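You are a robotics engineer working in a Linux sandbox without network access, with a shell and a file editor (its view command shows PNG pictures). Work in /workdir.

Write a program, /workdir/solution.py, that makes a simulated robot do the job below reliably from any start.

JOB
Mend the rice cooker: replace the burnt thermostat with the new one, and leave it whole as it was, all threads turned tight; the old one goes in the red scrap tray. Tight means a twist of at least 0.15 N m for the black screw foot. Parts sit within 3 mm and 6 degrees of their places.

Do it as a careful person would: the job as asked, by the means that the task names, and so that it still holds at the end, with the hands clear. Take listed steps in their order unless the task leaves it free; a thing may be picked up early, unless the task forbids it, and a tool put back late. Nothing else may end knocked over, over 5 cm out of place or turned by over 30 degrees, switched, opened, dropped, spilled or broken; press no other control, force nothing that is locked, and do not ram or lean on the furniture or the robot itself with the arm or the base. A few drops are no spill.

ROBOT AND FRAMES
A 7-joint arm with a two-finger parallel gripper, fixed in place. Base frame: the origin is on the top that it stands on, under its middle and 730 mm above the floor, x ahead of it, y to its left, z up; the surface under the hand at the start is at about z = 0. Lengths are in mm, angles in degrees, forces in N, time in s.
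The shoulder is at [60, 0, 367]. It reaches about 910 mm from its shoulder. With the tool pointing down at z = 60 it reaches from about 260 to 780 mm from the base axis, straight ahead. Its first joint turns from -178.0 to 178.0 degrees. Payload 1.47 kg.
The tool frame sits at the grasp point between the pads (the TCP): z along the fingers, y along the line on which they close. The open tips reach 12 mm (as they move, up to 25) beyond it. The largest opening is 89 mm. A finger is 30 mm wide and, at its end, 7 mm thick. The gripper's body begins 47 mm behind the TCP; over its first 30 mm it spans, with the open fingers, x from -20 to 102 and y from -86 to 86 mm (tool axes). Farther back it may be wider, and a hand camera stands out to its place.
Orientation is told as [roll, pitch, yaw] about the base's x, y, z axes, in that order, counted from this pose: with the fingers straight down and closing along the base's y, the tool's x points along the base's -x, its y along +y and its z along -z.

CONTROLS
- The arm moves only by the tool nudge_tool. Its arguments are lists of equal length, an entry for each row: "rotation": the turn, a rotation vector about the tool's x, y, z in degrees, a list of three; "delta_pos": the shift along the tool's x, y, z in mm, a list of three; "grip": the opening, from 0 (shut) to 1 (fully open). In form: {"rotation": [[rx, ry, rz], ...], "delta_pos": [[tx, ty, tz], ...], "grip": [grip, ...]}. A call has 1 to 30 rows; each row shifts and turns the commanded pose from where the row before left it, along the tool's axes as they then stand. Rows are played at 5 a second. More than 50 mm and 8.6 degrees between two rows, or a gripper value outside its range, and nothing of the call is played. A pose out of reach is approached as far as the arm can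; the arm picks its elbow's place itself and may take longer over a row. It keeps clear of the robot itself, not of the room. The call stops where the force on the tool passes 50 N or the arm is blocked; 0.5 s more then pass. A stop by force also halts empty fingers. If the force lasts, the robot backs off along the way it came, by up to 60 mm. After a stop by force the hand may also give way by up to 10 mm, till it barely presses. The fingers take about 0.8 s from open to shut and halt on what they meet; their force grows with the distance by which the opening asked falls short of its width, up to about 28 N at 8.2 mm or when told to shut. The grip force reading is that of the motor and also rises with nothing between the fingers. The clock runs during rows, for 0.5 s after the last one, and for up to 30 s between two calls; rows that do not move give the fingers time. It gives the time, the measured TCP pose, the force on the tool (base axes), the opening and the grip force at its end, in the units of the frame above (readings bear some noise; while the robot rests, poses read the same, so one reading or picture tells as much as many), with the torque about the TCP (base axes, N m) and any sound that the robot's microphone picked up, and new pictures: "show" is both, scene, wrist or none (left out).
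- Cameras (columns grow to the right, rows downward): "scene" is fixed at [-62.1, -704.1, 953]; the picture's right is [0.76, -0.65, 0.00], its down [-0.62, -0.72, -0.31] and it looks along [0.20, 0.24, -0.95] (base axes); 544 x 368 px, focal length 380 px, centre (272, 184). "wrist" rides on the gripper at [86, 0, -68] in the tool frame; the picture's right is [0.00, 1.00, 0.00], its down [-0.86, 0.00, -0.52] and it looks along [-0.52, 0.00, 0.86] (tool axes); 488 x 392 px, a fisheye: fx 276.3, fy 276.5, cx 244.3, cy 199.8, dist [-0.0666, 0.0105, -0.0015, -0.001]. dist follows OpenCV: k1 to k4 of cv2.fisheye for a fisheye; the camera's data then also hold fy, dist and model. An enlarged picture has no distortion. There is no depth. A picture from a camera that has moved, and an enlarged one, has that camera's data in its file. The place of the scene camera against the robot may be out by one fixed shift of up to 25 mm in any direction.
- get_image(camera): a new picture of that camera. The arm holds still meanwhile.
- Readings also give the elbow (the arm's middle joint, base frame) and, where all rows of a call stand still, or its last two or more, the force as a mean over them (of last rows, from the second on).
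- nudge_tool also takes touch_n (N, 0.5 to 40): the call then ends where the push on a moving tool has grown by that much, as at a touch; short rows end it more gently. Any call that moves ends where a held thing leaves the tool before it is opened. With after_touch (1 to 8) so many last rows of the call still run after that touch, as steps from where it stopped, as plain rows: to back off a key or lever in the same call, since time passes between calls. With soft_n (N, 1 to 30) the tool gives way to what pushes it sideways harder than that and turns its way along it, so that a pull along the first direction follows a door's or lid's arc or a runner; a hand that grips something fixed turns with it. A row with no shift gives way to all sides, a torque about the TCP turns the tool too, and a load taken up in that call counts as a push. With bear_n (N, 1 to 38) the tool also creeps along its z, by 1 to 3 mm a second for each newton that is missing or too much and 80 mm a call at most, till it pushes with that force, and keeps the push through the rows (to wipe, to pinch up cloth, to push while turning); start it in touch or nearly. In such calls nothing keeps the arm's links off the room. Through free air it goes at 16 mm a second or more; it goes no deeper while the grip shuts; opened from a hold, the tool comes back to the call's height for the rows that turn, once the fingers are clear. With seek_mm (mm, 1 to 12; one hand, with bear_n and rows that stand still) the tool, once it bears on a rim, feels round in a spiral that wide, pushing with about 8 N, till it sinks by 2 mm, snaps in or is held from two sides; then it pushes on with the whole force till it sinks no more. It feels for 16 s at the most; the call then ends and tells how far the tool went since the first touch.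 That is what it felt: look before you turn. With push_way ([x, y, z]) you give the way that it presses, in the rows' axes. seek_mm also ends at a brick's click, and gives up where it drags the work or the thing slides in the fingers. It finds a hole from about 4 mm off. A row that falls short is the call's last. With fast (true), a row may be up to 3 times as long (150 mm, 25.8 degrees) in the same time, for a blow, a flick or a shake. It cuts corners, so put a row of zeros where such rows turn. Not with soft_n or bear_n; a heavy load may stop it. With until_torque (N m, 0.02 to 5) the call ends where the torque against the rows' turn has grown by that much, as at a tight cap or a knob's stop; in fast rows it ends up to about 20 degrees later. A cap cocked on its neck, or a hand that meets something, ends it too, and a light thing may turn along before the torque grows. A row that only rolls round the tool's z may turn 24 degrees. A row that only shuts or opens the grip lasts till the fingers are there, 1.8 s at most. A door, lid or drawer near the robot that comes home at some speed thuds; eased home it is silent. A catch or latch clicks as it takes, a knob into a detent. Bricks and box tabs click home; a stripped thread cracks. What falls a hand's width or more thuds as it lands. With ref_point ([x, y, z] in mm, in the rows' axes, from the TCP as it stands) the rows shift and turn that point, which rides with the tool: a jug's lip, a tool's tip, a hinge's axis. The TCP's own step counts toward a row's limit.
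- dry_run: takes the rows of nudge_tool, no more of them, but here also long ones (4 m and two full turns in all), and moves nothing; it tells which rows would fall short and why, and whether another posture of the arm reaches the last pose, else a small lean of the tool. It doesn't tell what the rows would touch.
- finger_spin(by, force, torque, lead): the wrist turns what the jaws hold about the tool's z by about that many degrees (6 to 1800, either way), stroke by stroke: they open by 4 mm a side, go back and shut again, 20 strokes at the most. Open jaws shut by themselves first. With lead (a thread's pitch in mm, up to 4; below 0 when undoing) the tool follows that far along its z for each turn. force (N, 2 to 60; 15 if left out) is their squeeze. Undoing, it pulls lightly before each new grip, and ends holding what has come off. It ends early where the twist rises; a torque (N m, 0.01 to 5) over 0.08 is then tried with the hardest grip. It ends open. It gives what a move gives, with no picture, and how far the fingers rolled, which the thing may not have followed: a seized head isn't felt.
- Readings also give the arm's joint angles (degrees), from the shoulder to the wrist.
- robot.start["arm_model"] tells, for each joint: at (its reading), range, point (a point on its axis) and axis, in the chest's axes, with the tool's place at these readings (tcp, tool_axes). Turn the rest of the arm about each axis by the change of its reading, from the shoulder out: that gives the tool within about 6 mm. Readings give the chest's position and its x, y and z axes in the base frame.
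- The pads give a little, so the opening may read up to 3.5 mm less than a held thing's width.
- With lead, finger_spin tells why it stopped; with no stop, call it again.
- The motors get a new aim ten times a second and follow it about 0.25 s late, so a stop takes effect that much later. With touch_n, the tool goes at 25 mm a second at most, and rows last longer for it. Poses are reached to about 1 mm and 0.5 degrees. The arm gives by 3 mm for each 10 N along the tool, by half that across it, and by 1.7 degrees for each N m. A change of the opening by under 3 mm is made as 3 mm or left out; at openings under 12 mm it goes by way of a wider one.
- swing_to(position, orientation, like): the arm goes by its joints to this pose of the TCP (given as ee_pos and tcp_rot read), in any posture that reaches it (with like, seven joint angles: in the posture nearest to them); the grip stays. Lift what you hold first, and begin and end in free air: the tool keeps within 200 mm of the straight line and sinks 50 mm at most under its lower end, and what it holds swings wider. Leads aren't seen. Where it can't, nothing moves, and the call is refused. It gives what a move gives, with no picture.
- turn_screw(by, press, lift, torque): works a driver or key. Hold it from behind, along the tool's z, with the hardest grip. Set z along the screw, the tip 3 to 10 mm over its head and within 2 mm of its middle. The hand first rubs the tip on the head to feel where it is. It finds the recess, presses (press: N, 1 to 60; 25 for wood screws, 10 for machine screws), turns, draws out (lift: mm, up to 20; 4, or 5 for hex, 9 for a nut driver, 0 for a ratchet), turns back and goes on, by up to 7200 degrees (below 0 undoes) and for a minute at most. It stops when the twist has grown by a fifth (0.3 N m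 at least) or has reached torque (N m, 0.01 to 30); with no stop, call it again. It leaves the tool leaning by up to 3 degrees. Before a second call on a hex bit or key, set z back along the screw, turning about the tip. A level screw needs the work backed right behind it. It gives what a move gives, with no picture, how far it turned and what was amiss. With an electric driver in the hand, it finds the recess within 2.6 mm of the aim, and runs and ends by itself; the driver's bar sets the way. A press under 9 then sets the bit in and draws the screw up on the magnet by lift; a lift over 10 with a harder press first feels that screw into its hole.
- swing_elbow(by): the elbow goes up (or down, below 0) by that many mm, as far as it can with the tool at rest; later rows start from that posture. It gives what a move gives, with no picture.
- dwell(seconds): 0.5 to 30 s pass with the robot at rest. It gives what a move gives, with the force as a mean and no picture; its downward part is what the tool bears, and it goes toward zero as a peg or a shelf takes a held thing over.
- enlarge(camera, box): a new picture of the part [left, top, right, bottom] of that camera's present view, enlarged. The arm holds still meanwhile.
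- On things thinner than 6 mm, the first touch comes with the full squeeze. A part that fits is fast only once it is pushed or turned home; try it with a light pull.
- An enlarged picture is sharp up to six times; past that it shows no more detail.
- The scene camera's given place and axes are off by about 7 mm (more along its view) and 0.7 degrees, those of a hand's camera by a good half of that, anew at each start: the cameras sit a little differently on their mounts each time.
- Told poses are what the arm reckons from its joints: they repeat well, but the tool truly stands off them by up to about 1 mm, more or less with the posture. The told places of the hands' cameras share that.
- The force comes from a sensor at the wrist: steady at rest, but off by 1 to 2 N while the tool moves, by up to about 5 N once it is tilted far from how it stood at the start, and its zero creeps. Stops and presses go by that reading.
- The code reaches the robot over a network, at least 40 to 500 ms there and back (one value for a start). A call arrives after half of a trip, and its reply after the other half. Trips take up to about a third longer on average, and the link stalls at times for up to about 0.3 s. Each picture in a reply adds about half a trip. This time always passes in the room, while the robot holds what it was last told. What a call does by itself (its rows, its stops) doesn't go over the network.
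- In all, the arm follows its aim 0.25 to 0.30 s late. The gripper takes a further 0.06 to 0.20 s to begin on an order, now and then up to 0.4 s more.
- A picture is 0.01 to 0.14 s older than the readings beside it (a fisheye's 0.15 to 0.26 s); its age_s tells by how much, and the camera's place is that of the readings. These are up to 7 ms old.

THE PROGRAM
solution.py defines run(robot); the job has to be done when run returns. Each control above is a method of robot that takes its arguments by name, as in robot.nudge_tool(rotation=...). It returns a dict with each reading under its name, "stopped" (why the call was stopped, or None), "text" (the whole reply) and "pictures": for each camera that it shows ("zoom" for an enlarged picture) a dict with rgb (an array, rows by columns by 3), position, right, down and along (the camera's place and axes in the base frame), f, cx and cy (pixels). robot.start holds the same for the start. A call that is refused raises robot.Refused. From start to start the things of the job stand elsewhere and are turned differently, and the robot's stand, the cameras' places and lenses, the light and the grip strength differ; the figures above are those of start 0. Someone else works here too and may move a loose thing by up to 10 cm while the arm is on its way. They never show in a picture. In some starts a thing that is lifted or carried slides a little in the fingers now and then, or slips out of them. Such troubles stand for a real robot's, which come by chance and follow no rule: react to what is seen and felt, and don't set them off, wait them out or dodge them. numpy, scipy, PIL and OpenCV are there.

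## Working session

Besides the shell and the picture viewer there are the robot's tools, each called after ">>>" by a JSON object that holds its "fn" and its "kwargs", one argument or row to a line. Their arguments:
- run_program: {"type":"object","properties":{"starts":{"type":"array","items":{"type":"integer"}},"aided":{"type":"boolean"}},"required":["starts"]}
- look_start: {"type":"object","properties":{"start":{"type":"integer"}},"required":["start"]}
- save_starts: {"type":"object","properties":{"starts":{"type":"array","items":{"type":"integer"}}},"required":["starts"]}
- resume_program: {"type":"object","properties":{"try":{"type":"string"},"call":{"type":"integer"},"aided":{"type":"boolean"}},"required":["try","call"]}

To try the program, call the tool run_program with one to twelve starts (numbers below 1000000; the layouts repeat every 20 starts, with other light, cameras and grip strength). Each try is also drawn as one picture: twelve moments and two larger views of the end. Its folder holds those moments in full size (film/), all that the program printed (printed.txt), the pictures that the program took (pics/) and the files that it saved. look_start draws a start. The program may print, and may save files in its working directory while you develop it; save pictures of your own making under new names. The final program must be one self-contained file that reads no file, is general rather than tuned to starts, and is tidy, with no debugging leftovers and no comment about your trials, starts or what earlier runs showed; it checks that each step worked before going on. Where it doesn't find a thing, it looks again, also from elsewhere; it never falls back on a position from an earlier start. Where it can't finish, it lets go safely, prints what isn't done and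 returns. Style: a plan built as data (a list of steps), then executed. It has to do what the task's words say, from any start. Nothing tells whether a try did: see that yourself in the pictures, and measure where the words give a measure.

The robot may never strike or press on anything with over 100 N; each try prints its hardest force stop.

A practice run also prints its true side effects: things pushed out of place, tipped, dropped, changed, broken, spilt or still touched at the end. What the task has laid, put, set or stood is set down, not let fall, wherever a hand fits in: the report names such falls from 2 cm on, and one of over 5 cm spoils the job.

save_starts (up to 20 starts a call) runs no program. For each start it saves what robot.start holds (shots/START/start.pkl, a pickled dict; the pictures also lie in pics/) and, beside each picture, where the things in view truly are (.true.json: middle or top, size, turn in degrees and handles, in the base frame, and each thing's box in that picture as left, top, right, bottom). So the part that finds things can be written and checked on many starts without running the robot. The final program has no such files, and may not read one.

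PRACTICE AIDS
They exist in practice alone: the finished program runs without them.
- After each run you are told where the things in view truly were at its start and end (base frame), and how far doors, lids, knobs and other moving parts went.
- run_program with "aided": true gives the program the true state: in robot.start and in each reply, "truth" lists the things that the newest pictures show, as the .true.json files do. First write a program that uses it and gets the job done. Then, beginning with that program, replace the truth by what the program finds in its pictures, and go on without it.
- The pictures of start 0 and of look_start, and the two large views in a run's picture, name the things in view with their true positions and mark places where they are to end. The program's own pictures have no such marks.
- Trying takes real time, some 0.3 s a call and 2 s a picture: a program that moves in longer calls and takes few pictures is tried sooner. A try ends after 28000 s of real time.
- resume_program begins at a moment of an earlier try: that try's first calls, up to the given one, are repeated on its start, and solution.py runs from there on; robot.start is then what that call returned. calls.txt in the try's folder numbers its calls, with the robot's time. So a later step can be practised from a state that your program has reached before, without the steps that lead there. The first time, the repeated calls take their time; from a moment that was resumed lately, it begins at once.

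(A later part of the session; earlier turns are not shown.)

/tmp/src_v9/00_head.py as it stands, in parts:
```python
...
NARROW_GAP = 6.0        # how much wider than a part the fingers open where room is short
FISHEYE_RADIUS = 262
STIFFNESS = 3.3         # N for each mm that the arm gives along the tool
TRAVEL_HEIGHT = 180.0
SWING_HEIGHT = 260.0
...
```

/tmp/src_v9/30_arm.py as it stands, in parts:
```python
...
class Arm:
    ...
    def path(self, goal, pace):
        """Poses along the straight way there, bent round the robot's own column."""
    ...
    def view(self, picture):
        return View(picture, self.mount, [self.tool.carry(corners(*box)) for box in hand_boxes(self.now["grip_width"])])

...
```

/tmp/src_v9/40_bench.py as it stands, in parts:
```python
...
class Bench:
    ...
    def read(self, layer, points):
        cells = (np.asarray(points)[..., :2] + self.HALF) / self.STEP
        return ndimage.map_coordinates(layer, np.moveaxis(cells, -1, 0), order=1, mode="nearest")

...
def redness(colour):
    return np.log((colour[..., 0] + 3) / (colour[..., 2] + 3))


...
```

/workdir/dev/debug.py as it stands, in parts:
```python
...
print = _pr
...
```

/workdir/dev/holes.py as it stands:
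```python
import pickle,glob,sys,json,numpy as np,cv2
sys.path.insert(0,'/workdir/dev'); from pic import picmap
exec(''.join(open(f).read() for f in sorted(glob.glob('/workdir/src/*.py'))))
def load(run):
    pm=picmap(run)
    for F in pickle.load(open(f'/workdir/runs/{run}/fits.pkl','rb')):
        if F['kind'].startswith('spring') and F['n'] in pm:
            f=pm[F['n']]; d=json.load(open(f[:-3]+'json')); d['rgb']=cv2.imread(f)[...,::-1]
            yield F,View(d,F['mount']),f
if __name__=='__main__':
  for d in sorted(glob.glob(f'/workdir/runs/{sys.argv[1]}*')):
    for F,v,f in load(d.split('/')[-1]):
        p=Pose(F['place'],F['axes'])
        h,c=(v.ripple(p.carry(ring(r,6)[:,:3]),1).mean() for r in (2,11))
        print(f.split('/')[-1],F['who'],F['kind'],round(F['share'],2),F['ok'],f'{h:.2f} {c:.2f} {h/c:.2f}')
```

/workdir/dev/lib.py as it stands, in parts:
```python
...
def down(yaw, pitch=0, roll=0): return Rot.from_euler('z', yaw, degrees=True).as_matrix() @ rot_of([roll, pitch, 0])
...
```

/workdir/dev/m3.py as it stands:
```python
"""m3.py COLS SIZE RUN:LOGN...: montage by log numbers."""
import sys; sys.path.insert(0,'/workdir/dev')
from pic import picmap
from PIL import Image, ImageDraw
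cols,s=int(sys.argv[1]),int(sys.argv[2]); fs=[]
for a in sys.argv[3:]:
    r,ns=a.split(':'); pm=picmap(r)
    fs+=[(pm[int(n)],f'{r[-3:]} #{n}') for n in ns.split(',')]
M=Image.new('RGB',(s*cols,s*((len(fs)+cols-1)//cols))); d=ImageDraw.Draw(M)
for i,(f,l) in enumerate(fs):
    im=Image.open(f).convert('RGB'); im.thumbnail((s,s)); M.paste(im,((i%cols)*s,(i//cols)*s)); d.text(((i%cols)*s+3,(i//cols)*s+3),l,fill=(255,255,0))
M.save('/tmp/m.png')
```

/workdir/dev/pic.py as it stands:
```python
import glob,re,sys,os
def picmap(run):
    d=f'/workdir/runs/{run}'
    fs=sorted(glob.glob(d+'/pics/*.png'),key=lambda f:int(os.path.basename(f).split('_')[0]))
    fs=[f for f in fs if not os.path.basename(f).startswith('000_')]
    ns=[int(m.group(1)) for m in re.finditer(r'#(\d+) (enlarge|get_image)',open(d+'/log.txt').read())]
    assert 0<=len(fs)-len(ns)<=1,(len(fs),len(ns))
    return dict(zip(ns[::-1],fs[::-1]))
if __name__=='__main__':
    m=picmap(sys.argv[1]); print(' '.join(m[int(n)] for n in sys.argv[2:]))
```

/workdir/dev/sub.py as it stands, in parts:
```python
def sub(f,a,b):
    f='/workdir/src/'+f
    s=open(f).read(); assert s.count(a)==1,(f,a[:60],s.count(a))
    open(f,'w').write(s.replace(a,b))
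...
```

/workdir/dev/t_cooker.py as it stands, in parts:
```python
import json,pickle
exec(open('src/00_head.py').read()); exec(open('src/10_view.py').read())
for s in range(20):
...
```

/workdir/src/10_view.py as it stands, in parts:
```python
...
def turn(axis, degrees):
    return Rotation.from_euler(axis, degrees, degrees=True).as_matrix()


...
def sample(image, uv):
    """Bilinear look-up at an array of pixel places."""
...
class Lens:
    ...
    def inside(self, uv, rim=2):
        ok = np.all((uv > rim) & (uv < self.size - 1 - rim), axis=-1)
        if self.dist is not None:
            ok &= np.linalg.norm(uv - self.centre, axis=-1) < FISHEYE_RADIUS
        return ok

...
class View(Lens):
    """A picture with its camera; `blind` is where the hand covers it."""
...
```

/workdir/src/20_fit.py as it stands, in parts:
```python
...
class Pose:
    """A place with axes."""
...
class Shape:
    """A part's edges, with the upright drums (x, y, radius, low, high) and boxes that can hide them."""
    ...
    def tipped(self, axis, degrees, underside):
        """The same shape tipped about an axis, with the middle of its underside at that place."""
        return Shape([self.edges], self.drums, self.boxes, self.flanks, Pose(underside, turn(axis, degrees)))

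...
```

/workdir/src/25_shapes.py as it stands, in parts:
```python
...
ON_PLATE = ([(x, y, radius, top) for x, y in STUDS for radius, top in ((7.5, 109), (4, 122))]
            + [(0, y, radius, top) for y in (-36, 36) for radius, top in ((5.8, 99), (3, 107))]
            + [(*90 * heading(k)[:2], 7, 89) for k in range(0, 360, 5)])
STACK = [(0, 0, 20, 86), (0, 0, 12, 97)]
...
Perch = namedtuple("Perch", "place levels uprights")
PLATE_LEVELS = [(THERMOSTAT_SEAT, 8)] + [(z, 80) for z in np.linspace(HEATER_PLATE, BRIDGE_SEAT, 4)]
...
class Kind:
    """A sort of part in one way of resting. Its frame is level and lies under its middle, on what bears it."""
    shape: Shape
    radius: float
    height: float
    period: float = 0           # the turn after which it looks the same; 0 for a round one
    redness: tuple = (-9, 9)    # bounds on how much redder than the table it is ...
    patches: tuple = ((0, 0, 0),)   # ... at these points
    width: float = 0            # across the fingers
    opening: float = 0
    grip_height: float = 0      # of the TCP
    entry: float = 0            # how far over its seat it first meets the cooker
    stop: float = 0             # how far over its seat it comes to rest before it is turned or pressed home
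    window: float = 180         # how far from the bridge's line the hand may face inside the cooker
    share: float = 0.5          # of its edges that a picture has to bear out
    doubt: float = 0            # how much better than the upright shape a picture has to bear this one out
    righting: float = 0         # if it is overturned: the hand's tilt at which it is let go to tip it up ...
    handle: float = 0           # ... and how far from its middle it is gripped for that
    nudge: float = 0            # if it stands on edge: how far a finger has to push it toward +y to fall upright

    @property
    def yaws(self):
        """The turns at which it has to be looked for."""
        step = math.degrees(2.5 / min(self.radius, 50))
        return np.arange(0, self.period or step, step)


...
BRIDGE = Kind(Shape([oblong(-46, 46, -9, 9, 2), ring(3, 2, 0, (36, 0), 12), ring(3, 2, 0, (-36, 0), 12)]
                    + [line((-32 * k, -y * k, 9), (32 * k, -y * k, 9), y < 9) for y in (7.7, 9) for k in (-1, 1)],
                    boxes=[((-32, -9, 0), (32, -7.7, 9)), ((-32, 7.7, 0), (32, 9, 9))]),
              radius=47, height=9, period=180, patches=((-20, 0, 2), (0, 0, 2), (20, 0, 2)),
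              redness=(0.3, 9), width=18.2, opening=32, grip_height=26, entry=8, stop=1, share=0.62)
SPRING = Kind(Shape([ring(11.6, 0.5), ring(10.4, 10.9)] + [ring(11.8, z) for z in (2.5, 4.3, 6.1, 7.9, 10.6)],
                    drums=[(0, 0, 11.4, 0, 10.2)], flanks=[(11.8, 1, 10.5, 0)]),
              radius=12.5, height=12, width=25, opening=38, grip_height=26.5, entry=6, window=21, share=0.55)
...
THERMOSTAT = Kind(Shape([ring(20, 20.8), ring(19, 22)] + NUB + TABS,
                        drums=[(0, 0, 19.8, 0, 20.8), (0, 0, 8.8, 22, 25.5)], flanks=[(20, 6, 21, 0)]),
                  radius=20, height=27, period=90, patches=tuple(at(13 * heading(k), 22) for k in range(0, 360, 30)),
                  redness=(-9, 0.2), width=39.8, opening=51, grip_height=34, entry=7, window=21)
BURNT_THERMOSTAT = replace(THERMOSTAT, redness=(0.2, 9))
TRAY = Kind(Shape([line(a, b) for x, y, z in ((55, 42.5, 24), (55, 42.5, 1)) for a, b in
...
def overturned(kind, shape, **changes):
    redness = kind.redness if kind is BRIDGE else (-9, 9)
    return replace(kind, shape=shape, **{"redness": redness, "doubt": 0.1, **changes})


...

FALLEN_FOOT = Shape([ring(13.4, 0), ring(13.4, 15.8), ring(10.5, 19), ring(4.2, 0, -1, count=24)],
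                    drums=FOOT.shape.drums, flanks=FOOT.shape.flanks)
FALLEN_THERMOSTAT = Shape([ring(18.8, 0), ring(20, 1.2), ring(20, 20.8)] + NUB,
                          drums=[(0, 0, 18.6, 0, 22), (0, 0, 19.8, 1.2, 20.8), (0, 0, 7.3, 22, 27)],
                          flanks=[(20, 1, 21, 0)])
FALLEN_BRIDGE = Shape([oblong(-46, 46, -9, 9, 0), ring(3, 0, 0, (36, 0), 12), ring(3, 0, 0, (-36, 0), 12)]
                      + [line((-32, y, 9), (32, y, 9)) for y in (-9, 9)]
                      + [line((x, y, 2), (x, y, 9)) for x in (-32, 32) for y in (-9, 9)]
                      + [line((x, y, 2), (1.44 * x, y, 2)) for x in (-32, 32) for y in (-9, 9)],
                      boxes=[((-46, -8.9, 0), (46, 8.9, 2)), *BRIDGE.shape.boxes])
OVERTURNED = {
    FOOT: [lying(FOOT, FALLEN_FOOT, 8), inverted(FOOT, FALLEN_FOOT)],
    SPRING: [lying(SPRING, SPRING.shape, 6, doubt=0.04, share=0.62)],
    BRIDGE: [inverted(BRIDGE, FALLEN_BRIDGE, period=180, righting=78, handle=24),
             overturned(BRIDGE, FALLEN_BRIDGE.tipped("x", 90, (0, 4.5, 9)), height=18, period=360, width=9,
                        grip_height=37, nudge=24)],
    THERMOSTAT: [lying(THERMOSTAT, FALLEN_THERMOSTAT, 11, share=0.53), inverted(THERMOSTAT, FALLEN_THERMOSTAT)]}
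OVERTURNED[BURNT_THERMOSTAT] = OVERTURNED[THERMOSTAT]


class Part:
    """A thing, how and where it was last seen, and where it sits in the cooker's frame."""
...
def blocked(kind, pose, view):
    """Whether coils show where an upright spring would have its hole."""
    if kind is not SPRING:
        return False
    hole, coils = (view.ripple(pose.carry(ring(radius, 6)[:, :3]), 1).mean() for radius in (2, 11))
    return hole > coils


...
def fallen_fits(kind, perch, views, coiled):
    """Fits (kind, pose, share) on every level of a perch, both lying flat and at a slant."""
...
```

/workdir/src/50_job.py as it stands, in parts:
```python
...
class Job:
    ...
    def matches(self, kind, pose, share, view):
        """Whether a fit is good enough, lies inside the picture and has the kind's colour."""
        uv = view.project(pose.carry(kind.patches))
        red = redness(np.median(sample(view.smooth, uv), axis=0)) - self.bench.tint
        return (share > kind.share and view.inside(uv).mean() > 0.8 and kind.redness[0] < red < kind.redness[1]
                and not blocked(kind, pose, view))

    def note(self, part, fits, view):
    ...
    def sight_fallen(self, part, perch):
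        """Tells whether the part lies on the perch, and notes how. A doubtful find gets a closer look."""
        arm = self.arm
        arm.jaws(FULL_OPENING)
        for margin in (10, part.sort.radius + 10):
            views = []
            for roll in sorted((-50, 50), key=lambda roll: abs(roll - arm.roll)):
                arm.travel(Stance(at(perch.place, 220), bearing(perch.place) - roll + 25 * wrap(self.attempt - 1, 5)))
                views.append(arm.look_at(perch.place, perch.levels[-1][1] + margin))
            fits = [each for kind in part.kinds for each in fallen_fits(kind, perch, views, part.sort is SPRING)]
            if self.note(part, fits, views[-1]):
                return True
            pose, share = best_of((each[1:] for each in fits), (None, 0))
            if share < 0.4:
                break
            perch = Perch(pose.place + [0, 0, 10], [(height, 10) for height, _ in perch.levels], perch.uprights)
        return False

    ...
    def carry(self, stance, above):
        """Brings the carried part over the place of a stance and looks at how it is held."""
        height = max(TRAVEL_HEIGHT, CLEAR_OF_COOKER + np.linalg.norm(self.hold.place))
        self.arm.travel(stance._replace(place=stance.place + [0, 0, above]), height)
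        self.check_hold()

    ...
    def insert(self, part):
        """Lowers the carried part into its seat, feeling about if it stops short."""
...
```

```bash
cd /workdir && cat src/30_arm.py
```

```text
# ---------------------------------------------------------------- the arm


class Trouble(Exception):
    """A step went wrong in a way that another attempt may mend."""


class OutOfReach(Trouble):
    """The joints ran out of travel on the way."""


Stance = namedtuple("Stance", "place face tilt", defaults=[0.0])


def attitude(face, tilt=0.0):
    """Tool axes with the camera side toward `face` and the fingers leaning `tilt` that way."""
    return turn("z", face) @ turn("y", -tilt) @ np.diag([1.0, -1.0, -1.0])


def face_and_tilt(axes):
    return math.degrees(math.atan2(axes[0, 1], -axes[1, 1])), math.degrees(math.asin(axes[2, 0]))


def tool_pose(reading):
    axes = Rotation.from_euler("xyz", reading["tcp_rot"], degrees=True).as_matrix()
    return Pose(reading["ee_pos"], axes @ attitude(180))


def bearing(point):
    return math.degrees(math.atan2(point[1] - SHOULDER[1], point[0] - SHOULDER[0]))


def wrist_roll(stance):
    return wrap(bearing(stance.place) - stance.face)


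def fingertip(opening):
    """How far the tips reach past the TCP; the finger links swing them forward as they shut."""
    return math.sqrt(55.0 ** 2 - (opening / 2 - 8.9) ** 2) - 30.0


def reachable(stance):
    """Whether the arm gets there with some stretch and some wrist roll to spare."""
    along = attitude(stance.face, stance.tilt)[:, 2]
    to_shoulder = SHOULDER - (stance.place - WRIST_TO_TCP * along)
    ahead = to_shoulder @ along
    aside = np.linalg.norm(to_shoulder - ahead * along) - WRIST_OFFSET
    return (math.hypot(ahead, aside) < ARM_LENGTH and apart(stance.place, SHOULDER) > NEAREST
            and abs(wrist_roll(stance)) < ROLL_RANGE)


def hand_boxes(opening):
    """The fingers, their links and the gripper's body as boxes (low, high) in the tool frame."""
    inner, tip = opening / 2 - 0.8, fingertip(opening)
    side = [([-16.5, inner, tip - 16], [16.5, inner + 9.5, tip + 1]),
            ([-16.5, inner, tip - 42], [16.5, inner + 16, tip - 12]),
            ([-19, inner, tip - 62], [19, inner + 34, tip - 36]),
            ([-20, inner - 20, -75], [20, inner + 42, tip - 56])]
    mirrored = [([low[0], -high[1], low[2]], [high[0], -low[1], high[2]]) for low, high in side]
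    return side + mirrored + [([-25, -56, -100], [33, 56, -47])]


def hand_points(opening, wrist=False):
    """Points on the underside of everything from the fingertips up to the flange, or on up the wrist."""
    camera, socket = ([33, -20, -100], [104, 20, -47]), ([-72, -22, -150], [-42, 22, -77])
    boxes = hand_boxes(opening) + [camera, socket, ([-42, -52, -200], [42, 52, -77])]
    boxes += [([-60, -y, -320], [60, y, z]) for y, z in ((50, -140), (90, -200), (110, -260), (90, -320)) if wrist]
    return np.array([(x, y, high[2]) for low, high in boxes
                     for x in np.linspace(low[0], high[0], 7) for y in np.linspace(low[1], high[1], 4)])


def corners(low, high):
    return np.array(list(itertools.product(*zip(low, high))), float)


class Arm:
    """Moves the tool between base-frame poses and watches what it holds."""

    def __init__(self, robot):
        self.robot = robot
        self.now = robot.start
        self.aim = self.tool
        self.opening = FULL_OPENING
        self.held = None
        self.heard = ""
        self.mount = np.zeros(6)

    @property
    def tool(self):
        return tool_pose(self.now)

    @property
    def stance(self):
        return Stance(self.aim.place, *face_and_tilt(self.aim.axes))

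    @property
    def roll(self):
        return self.now["joint angles"][6]

    @property
    def push(self):
        """The upward force on the tool."""
        return self.now.get("mean force", self.now["ft_force"])[2]

    def grips(self, width):
        return self.now["gripper_force"] > 6 and -4.5 < self.now["grip_width"] - width < 2.5

    def play(self, poses, **options):
        """Runs through the poses, a row each. Returns why it ended early, or None."""
        for first in range(0, len(poses), 30):
            chunk = poses[first:first + 30]
            rows = [before.inverse() @ after for before, after in zip([self.aim] + chunk, chunk)]
            self.now = self.robot.nudge_tool(
                rotation=[Rotation.from_matrix(row.axes).as_rotvec(degrees=True).round(5).tolist() for row in rows],
                delta_pos=[row.place.round(5).tolist() for row in rows],
                grip=[min(1.0, self.opening / FULL_OPENING)] * len(rows), **options)
            self.heard += " ".join(text for text in self.now["text"].splitlines() if text.startswith("heard"))
            ended = self.now["stopped"] or ("out of reach" if "out of reach" in self.now["text"] else None)
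            self.aim = self.tool if ended else chunk[-1]
            if self.held and not self.grips(self.held):
                width, self.held = self.held, None
                self.rest(4)
                if not self.grips(width):
                    raise Trouble("it slipped out of the fingers")
                self.held = width
            if ended:
                return ended
        return None

    def rest(self, rows=2):
        self.play([self.aim] * rows)

    def path(self, goal, pace):
        """Poses along the straight way there, bent round the robot's own column."""
        start = self.stance
        level = bearing(start.place) - self.roll
        face0 = level + wrap(start.face - level)
        swing = bearing(start.place) + wrap(bearing(goal.place) - bearing(start.place))
        face1 = swing + wrap(goal.face - swing)
        askew = Rotation.from_matrix(attitude(face0, start.tilt).T @ self.aim.axes).as_rotvec()
        fine = np.linspace(start.place, goal.place, 61)
        out = fine[:, :2] - SHOULDER[:2]
        radius = np.linalg.norm(out, axis=1)
        least = min(NEAREST + 40, radius[0], radius[-1])
        fine[:, :2] = SHOULDER[:2] + out * (np.maximum(radius, least) / radius)[:, None]
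        run = np.concatenate([[0], np.cumsum(np.linalg.norm(np.diff(fine, axis=0), axis=1) + 1e-9)])
        swept = math.hypot(face1 - face0, goal.tilt - start.tilt) + math.degrees(np.linalg.norm(askew))
        rows = max(1, math.ceil(run[-1] / pace), math.ceil(swept / 8))
        return [Pose([np.interp(k * run[-1], run, fine[:, i]) for i in range(3)],
                     attitude(face0 + k * (face1 - face0), start.tilt + k * (goal.tilt - start.tilt))
                     @ Rotation.from_rotvec(askew * (1 - k)).as_matrix()) for k in np.arange(1, rows + 1) / rows]

    def go(self, goal, pace=40.0, wait=0):
        """A move through free air."""
        poses = self.path(goal, pace)
        ended = self.play(poses + poses[-1:] * wait)
        if ended:
            raise (OutOfReach if ended == "out of reach" else Trouble)(f"the arm didn't get there ({ended})")
        if np.linalg.norm(self.tool.place - self.aim.place) > 1.8:
            self.aim = Pose(self.tool.place, self.aim.axes)

    def settle(self, goal):
        """Comes down to a stance. The joints stick, so a miss is made up for by coming in the same way again."""
        end = Pose(goal.place, attitude(goal.face, goal.tilt))
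        run_up = np.array([0, 0, 7]) + 2.5 * heading(bearing(goal.place) + 90)
        for _ in range(3):
            poses = self.path(goal._replace(place=goal.place + run_up), 25.0)
            if self.play(poses + [end.moved(k * run_up) for k in (1, 0.5, 0, 0)]):
                raise Trouble("the hand met something")
            miss = end.inverse() @ self.tool
            skew = Rotation.from_matrix(miss.axes).magnitude()
            if np.hypot(*miss.place[:2]) < 0.5 and abs(miss.place[2]) < 1 and skew < 0.009:
                break
            self.aim = self.tool

    def rise(self, z):
        if self.aim.place[2] < z - 1:
            self.go(self.stance._replace(place=at(self.aim.place, z)))

    def square_up(self):
        """Wrist rolls make the elbow wander sideways; this swings it back over the arm's plane."""
        self.rise(SWING_HEIGHT)
        joints, roll = self.now["joint angles"], float(np.clip(self.roll, -120, 120))
        orientation = np.add(self.now["tcp_rot"], [0, 0, wrist_roll(self.stance) - roll])
        with contextlib.suppress(self.robot.Refused):
            self.now = self.robot.swing_to(position=self.now["ee_pos"], orientation=wrap(orientation).tolist(),
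                                           like=[bearing(self.aim.place), 0, 0, joints[3], 0, joints[5], roll])
            self.aim = self.tool

    def lift_elbow(self):
        """Does the same with the tool at rest, for which the arm has to stand high and well stretched."""
        self.rise(SURVEY_HEIGHT)
        here, out = self.stance, bearing(self.aim.place)
        self.go(Stance(at(SHOULDER + STRETCHED * heading(out), SURVEY_HEIGHT), out, here.tilt))
        for _ in range(3):
            self.now = self.robot.swing_elbow(by=150)
        self.aim = self.tool
        self.go(here._replace(face=out))

    def cross(self, goal, height):
        """Up, across and down."""
        self.rise(height)
        if height > goal.place[2]:
            self.go(goal._replace(place=at(goal.place, height)))
        self.go(goal, wait=2)

    def travel(self, goal, height=TRAVEL_HEIGHT):
        """Crosses the bench, minding the elbow."""
        height = max(height, goal.place[2])
        if not self.held and abs(self.now["joint angles"][2]) > 45:
            self.square_up()
        try:
            self.cross(goal, height)
        except OutOfReach:
            self.lift_elbow()
            self.cross(goal, height)

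    def shift(self, by, pace=40.0, wait=0, **options):
        rows = max(1, math.ceil(np.linalg.norm(by) / pace))
        poses = [self.aim.moved(np.array(by) * k / rows) for k in range(1, rows + 1)]
        return self.play(poses + poses[-1:] * wait, **options)

    def lower(self, z, pace=1.5):
        """Sinks toward that height; tells whether it came to stand on something before."""
        touched = math.inf
        while self.aim.place[2] > z + 0.2:
            if not self.shift([0, 0, z - self.aim.place[2]], pace, touch_n=3.0):
                return False
            if touched - self.tool.place[2] < 0.5:
                break
            touched, pace = self.tool.place[2], 1.5
        return touched < math.inf

    def seek(self):
        """Feels round for the hole that the held part stands beside, and gives way to any push that is left."""
        if not self.play([self.aim] * 2, bear_n=6, seek_mm=3):
            self.aim = self.tool.moved([0, 0, -self.push / STIFFNESS])
            self.unload()
            self.shift(at(self.now["ft_force"], 0) / (2 * STIFFNESS))

    def unload(self):
        """Takes the push off the tool where it stands."""
        self.shift([0, 0, self.tool.place[2] - self.aim.place[2]])

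    def spin(self, degrees, sink=0.0, pace=23.9, **options):
        """Rolls about the fingers' axis; positive is clockwise seen from above."""
        rows = max(1, math.ceil(abs(degrees) / pace))
        return self.play([Pose(self.aim.place - [0, 0, sink * k], self.aim.axes @ turn("z", degrees * k))
                          for k in np.arange(1, rows + 1) / rows], **options)

    def jaws(self, opening):
        self.held, self.opening = None, opening
        self.rest(1)

    def clasp(self, width):
        """Shuts the fingers on a part of that width."""
        self.jaws(max(0.0, width - 12))
        if not self.grips(width):
            self.rest(3)
        if not self.grips(width):
            raise Trouble("the fingers didn't close on it")
        self.held = width

    def wrist_lens(self):
        data = self.robot.start["pictures"]["wrist"]
        since = self.tool @ tool_pose(self.robot.start).inverse()
        moved = {key: since.axes @ data[key] for key in ("right", "down", "along")}
        return Lens({**data, **moved, "position": since.carry(data["position"])}, data["rgb"].shape[1::-1], self.mount)

    def view(self, picture):
        return View(picture, self.mount, [self.tool.carry(corners(*box)) for box in hand_boxes(self.now["grip_width"])])

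    def look(self):
        return self.view(self.robot.get_image(camera="wrist")["pictures"]["wrist"])

    def look_at(self, point, radius):
        """An enlarged picture of what lies within that radius of the point."""
        lens = self.wrist_lens()
        half = float(np.clip(radius * lens.pixels_per_mm(point), 42, 170))
        middle = np.clip(lens.project(point), half, lens.size - half)
        box = [int(v) for v in (*(middle - half), *(middle + half))]
        return self.view(self.robot.enlarge(camera="wrist", box=box)["pictures"]["zoom"])
```

```bash
cd /workdir && grep 'sight_fallen' runs/047_start310/log.txt | head -3 | cut -c1-200;  grep 'sight_fallen' runs/047_start305/log.txt | grep shell | head -3 | cut -c1-200; grep 'sight_fallen' runs/047_start301/log.txt | grep '508.0, 197' | head -3 | cut -c1-200; python dev/m3.py 3 440 047_start307:632,613 047_start300:626 047_start310:$(grep 'sight_fallen' runs/047_start310/log.txt | grep '420.0, 223' | head -1 | sed 's/.*#\([0-9]*\).*/\1/') 047_start305:$(grep 'sight_fallen shell' runs/047_start305/log.txt | head -1 | sed 's/.*#\([0-9]*\).*/\1/') 047_start301:755
```

```text
  SEE sight_fallen burnt #322 share 0.34 red 0.65 NO [418.60 223.50 72.62] yaw 88.9 lean 0.9 TRUE [420.0, 223.0, 91.0] z0 63.0 yaw 81.0 tilt 133
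  SEE sight_fallen burnt #326 share 0.33 red 0.06 NO [481.13 221.86 64.00] yaw 63.5 lean 0.0 
  SEE sight_fallen new-lying #416 share 0.51 red 0.13 NO [513.53 326.06 22.76] yaw 90.3 lean 1.3 TRUE [420.0, 223.0, 91.0] z0 63.0 yaw 81.0 tilt 133
  SEE sight_fallen shell #828 share 0.14 red 0.17 NO [162.81 -274.67 81.00] yaw 36.5 lean 0.0 TRUE [79.0, -300.0, 64.0] z0 -20.0 yaw -110.0 tilt 35
  SEE sight_fallen shell #918 share 0.17 red 0.22 NO [104.40 -378.88 28.52] yaw 69.2 lean 1.3 TRUE [79.0, -300.0, 64.0] z0 -20.0 yaw -110.0 tilt 35
  SEE sight_fallen shell #933 share 0.19 red 0.19 NO [152.08 -274.93 74.08] yaw 61.4 lean 1.6 TRUE [79.0, -300.0, 64.0] z0 -20.0 yaw -110.0 tilt 35
  SEE sight_fallen spring-lying #615 share 0.42 red 0.07 NO [483.95 150.87 72.00] yaw -93.7 lean 0.0 TRUE [508.0, 197.0, 78.0] z0 72.0 yaw 1.0 tilt 180
  SEE sight_fallen spring #619 share 0.60 red 0.06 ok [507.77 197.46 81.00] yaw -0.1 lean 0.0 TRUE [508.0, 197.0, 78.0] z0 72.0 yaw 1.0 tilt 180
  SEE sight_fallen spring-lying #641 share 0.38 red 0.04 NO [485.76 154.25 72.00] yaw -82.8 lean 0.0 TRUE [508.0, 197.0, 78.0] z0 72.0 yaw 1.0 tilt 180
```

View /tmp/m.png

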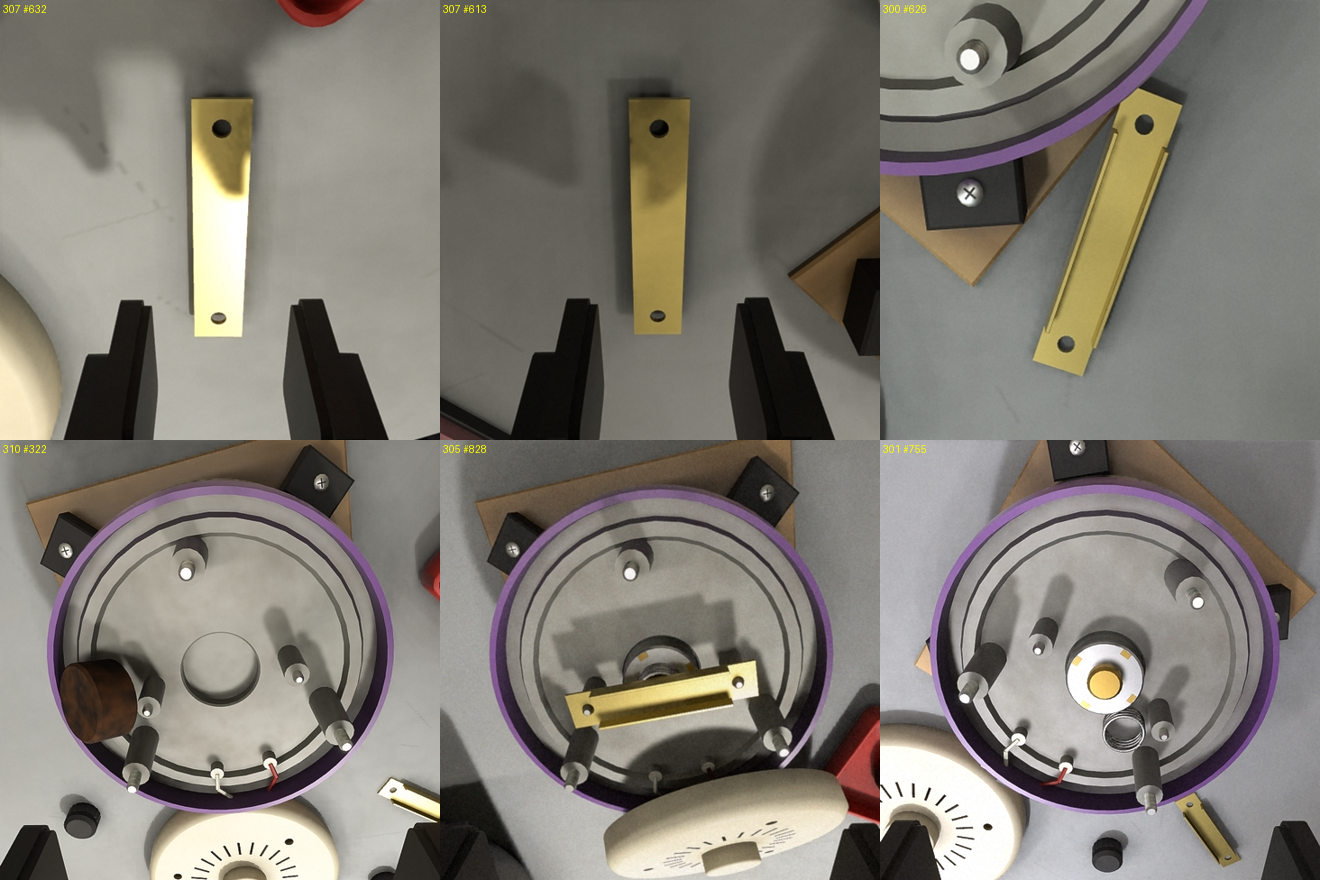

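```bash
cd /workdir && cp -r src /tmp/src_v9 && python - <<'EOF'
import sys; sys.path.insert(0,'/workdir/dev')
from pic import picmap
import cv2
pm=picmap('047_start307'); im=cv2.imread(pm[632])[...,::-1]; print(im.shape); h,w=im.shape[:2]
print([im[int(h*y),int(w*0.5)].tolist() for y in (0.35,0.45,0.5,0.55,0.6,0.65)])
import glob,numpy as np
for r in sorted(glob.glob('runs/047*')):
    fs=sorted(glob.glob(r+'/pics/*zoom.png'))[::12]
    print(r[-3:],np.max([np.percentile(cv2.imread(f)[...,::-1].reshape(-1,3),99.9,axis=0) for f in fs],0))
EOF
python - <<'EOF'
exec(open('/workdir/dev/sub.py').read())
sub('25_shapes.py','''    width: float = 0            # across the fingers
''','''    shiny: bool = False         # whether glare can wash that colour out
    width: float = 0            # across the fingers
''')
sub('25_shapes.py','''              redness=(0.3, 9), width=18.2,''','''              redness=(0.3, 9), shiny=True, width=18.2,''')
sub('25_shapes.py','''FALLEN_FOOT = Shape(''','''def leaning(kind, shape, axis):
    """The ways in which a part can lean on other things, between upright, on its side and upside down."""
    for degrees in (40, 65, 115, 140):
        tip = turn(axis, degrees)
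        _, width, height = np.abs(tip) @ [kind.width, kind.width, kind.height]
        underside = [0, 0, height / 2] - tip[:, 2] * kind.height / 2
        yield overturned(kind, shape.tipped(axis, degrees, underside), width=width, height=height, period=360,
                         patches=tuple((x, 0, height / 2) for x in (-9, 0, 9)), grip_height=height / 2 + 18, doubt=0.12)


FALLEN_FOOT = Shape(''')
sub('25_shapes.py','''OVERTURNED[BURNT_THERMOSTAT] = OVERTURNED[THERMOSTAT]
''','''LEANING = {BRIDGE: [*leaning(BRIDGE, FALLEN_BRIDGE, "x")], THERMOSTAT: [*leaning(THERMOSTAT, FALLEN_THERMOSTAT, "y")]}
OVERTURNED[BURNT_THERMOSTAT], LEANING[BURNT_THERMOSTAT] = OVERTURNED[THERMOSTAT], LEANING[THERMOSTAT]
''')
sub('50_job.py','''        red = redness(np.median(sample(view.smooth, uv), axis=0)) - self.bench.tint
        return (share > kind.share and view.inside(uv).mean() > 0.8 and kind.redness[0] < red < kind.redness[1]
                and not blocked(kind, pose, view))
''','''        colour = np.median(sample(view.smooth, uv), axis=0)
        tinted = kind.redness[0] < redness(colour) - self.bench.tint < kind.redness[1]
        return (share > kind.share and view.inside(uv).mean() > 0.8 and (tinted or kind.shiny and colour[0] > GLARE)
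                and not blocked(kind, pose, view))
''')
sub('00_head.py','''FISHEYE_RADIUS = 262
''','''FISHEYE_RADIUS = 262
GLARE = 240             # pixel value from which colours wash out
''')
sub('50_job.py','''            fits = [each for kind in part.kinds for each in fallen_fits(kind, perch, views, part.sort is SPRING)]
''','''            kinds = part.kinds + LEANING.get(part.sort, [])
            fits = [each for kind in kinds for each in fallen_fits(kind, perch, views, part.sort is SPRING)]
''')
EOF
cat > /tmp/t1.py <<'EOF'
import sys,time; sys.path.insert(0,'/workdir/dev')
from holes import *
from multiprocessing import Pool
def getview(run,n,F,pm,hand=True):
    f=pm[n]; d=json.load(open(f[:-3]+'json')); d['rgb']=cv2.imread(f)[...,::-1]
    return View(d,F['mount'])
def cases(run,name):
    pm=picmap(run); ns=sorted(pm)
    for F in pickle.load(open(f'/workdir/runs/{run}/fits.pkl','rb')):
        if F['who']=='sight_fallen':
            yield F,[getview(run,n,F,pm) for n in (ns[ns.index(F['n'])-1],F['n'])]
def one(a):
    run,n,sort,tn=a; sort=globals()[sort]
    F,views=next(c for c in cases(run,'') if c[0]['n']==n)
    ck=Pose(*F['cooker'])
    fixed=lambda rows:[(*ck.carry([x, y, 0])[:2], radius, top) for x, y, radius, top in rows]
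    perch=Perch(ck.place,PLATE_LEVELS,fixed(ON_PLATE+({SPRING: STACK[:1], BRIDGE: STACK}.get(sort, []))))
    t=[t for t in F['truth'] or [] if tn in t['name']]
    out=f"{run} {n} {[(t['centre'],t['yaw'],t.get('tilt')) for t in t]}\n"; t0=time.time()
    for i,k in enumerate(Part(sort).kinds+LEANING.get(sort,[])):
        b=max(fallen_fits(k,perch,views,sort is SPRING),key=lambda r:r[2]-0.008*r[1].lean)
        out+=f"   {i} share {b[2]:.2f} mid {b[1].carry([0,0,k.height/2]).round(1)} yaw {b[1].yaw:.0f} lean {b[1].lean:.0f}\n"
    return out+f"   {time.time()-t0:.0f}s"
if __name__=='__main__':
  with Pool(6) as P:
    for o in P.map(one,[('047_start304',773,'BRIDGE','bridge'),('047_start304',662,'BRIDGE','bridge'),('047_start306',698,'BRIDGE','bridge'),('047_start306',814,'BRIDGE','bridge'),('047_start308',393,'BRIDGE','bridge'),('047_start310',322,'BURNT_THERMOSTAT','burnt')]): print(o)
EOF
nproc; python /tmp/t1.py
```

```text
(488, 488, 3)
[[139, 120, 63], [254, 255, 230], [255, 255, 244], [255, 254, 237], [253, 255, 229], [255, 255, 220]]
300 [251. 252. 250.]
301 [255. 255. 255.]
302 [246. 247. 242.]
303 [247. 253. 252.]
304 [255. 255. 255.]
305 [255. 255. 254.]
306 [255. 255. 255.]
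307 [255. 255. 253.]
308 [255. 255. 255.]
309 [249. 246. 247.]
310 [255. 255. 255.]
311 [255. 254. 249.]
2
Still running in the background as job /tmp/bash_jobs.1000/0ddf8f450111 (pid 3264).
```

```bash
tail -n +16 /tmp/bash_jobs.1000/0ddf8f450111/stdout; cat /tmp/bash_jobs.1000/0ddf8f450111/stderr
```

```text
047_start304 773 [([240.0, -321.0, 82.0], -107.0, 50)]
   0 share 0.45 mid [ 236.6 -321.    94.7] yaw 73 lean 5
   1 share 0.47 mid [ 242.1 -309.6   85.5] yaw 73 lean 0
   2 share 0.48 mid [ 239.7 -314.1   79.6] yaw -107 lean 3
   3 share 0.82 mid [ 239.5 -320.8   81.6] yaw -107 lean 10
   4 share 0.50 mid [ 238.  -335.6   82.6] yaw 73 lean 5
   5 share 0.52 mid [ 239.9 -321.8   83.5] yaw 73 lean 10
   6 share 0.46 mid [ 241.4 -322.    80.2] yaw 73 lean 11
   600s
047_start304 662 [([240.0, -321.0, 82.0], -107.0, 50)]
   0 share 0.37 mid [ 187.6 -327.9   76.5] yaw 87 lean 0
   1 share 0.37 mid [ 196.3 -368.5   76.5] yaw 126 lean 0
   2 share 0.36 mid [ 200.2 -345.9   99. ] yaw 85 lean 0
   3 share 0.42 mid [ 287.1 -401.    99.3] yaw 163 lean 0
   4 share 0.73 mid [ 240.2 -323.5   79.4] yaw -108 lean 4
   5 share 0.37 mid [ 214.2 -302.3  108. ] yaw 65 lean 1
   6 share 0.35 mid [ 201.1 -288.    82.3] yaw 61 lean 1
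   602s
047_start306 698 [([215.0, -330.0, 88.0], 51.0, 110)]
   0 share 0.36 mid [ 208.9 -347.5   85.5] yaw 57 lean 0
   1 share 0.48 mid [ 223.2 -336.5   94.5] yaw 57 lean 0
   2 share 0.36 mid [ 277.4 -456.5   99. ] yaw -174 lean 0
   3 share 0.50 mid [ 219.3 -336.1   90.3] yaw 59 lean 0
   4 share 0.58 mid [ 208.2 -335.7   84. ] yaw 58 lean 5
   5 share 0.61 mid [ 215.5 -330.4   89.1] yaw -126 lean 6
   6 share 0.51 mid [ 217.7 -331.8   85.9] yaw -125 lean 6
   609s
047_start306 814 [([215.0, -330.0, 88.0], 51.0, 110)]
   0 share 0.35 mid [ 304.2 -310.    76.5] yaw 153 lean 0
   1 share 0.42 mid [ 223.5 -336.6   94.5] yaw 59 lean 0
   2 share 0.57 mid [ 212.1 -325.4   85.9] yaw -127 lean 8
   3 share 0.53 mid [ 333.5 -421.1  106.6] yaw -88 lean 3
   4 share 0.44 mid [ 213.7 -332.4   89.4] yaw 53 lean 3
   5 share 0.63 mid [ 215.4 -329.7   89. ] yaw -128 lean 9
   6 share 0.55 mid [ 336.8 -408.   108.8] yaw -87 lean 8
   614s
047_start308 393 [([225.0, -300.0, 90.0], 10.0, 38)]
   0 share 0.47 mid [ 224.7 -299.4   83. ] yaw 11 lean 2
   1 share 0.55 mid [ 226.1 -297.5   85.5] yaw 11 lean 0
   2 share 0.52 mid [ 240.7 -298.3   91.9] yaw 8 lean 4
   3 share 0.76 mid [ 225.8 -299.1   90.6] yaw 10 lean 3
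   4 share 0.53 mid [ 237.8 -293.9   83.3] yaw 10 lean 3
   5 share 0.36 mid [ 140.2 -273.3   82.1] yaw 80 lean 0
   6 share 0.42 mid [ 238.7 -297.7   82.2] yaw -169 lean 3
   601s
047_start310 322 [([420.0, 223.0, 91.0], 81.0, 133)]
   0 share 0.34 mid [418.6 223.3  86.1] yaw 89 lean 1
   1 share 0.38 mid [495.6 293.2  98.5] yaw -91 lean 1
   2 share 0.43 mid [480.6 221.7  74.4] yaw -4 lean 6
   3 share 0.65 mid [416.2 224.5  94.9] yaw 157 lean 6
   4 share 0.40 mid [449.6 160.3  94.1] yaw -123 lean 0
   5 share 0.36 mid [500.1 288.9 122.7] yaw -93 lean 0
   6 share 0.34 mid [436.3 228.5 104.1] yaw -49 lean 0
   267s
```

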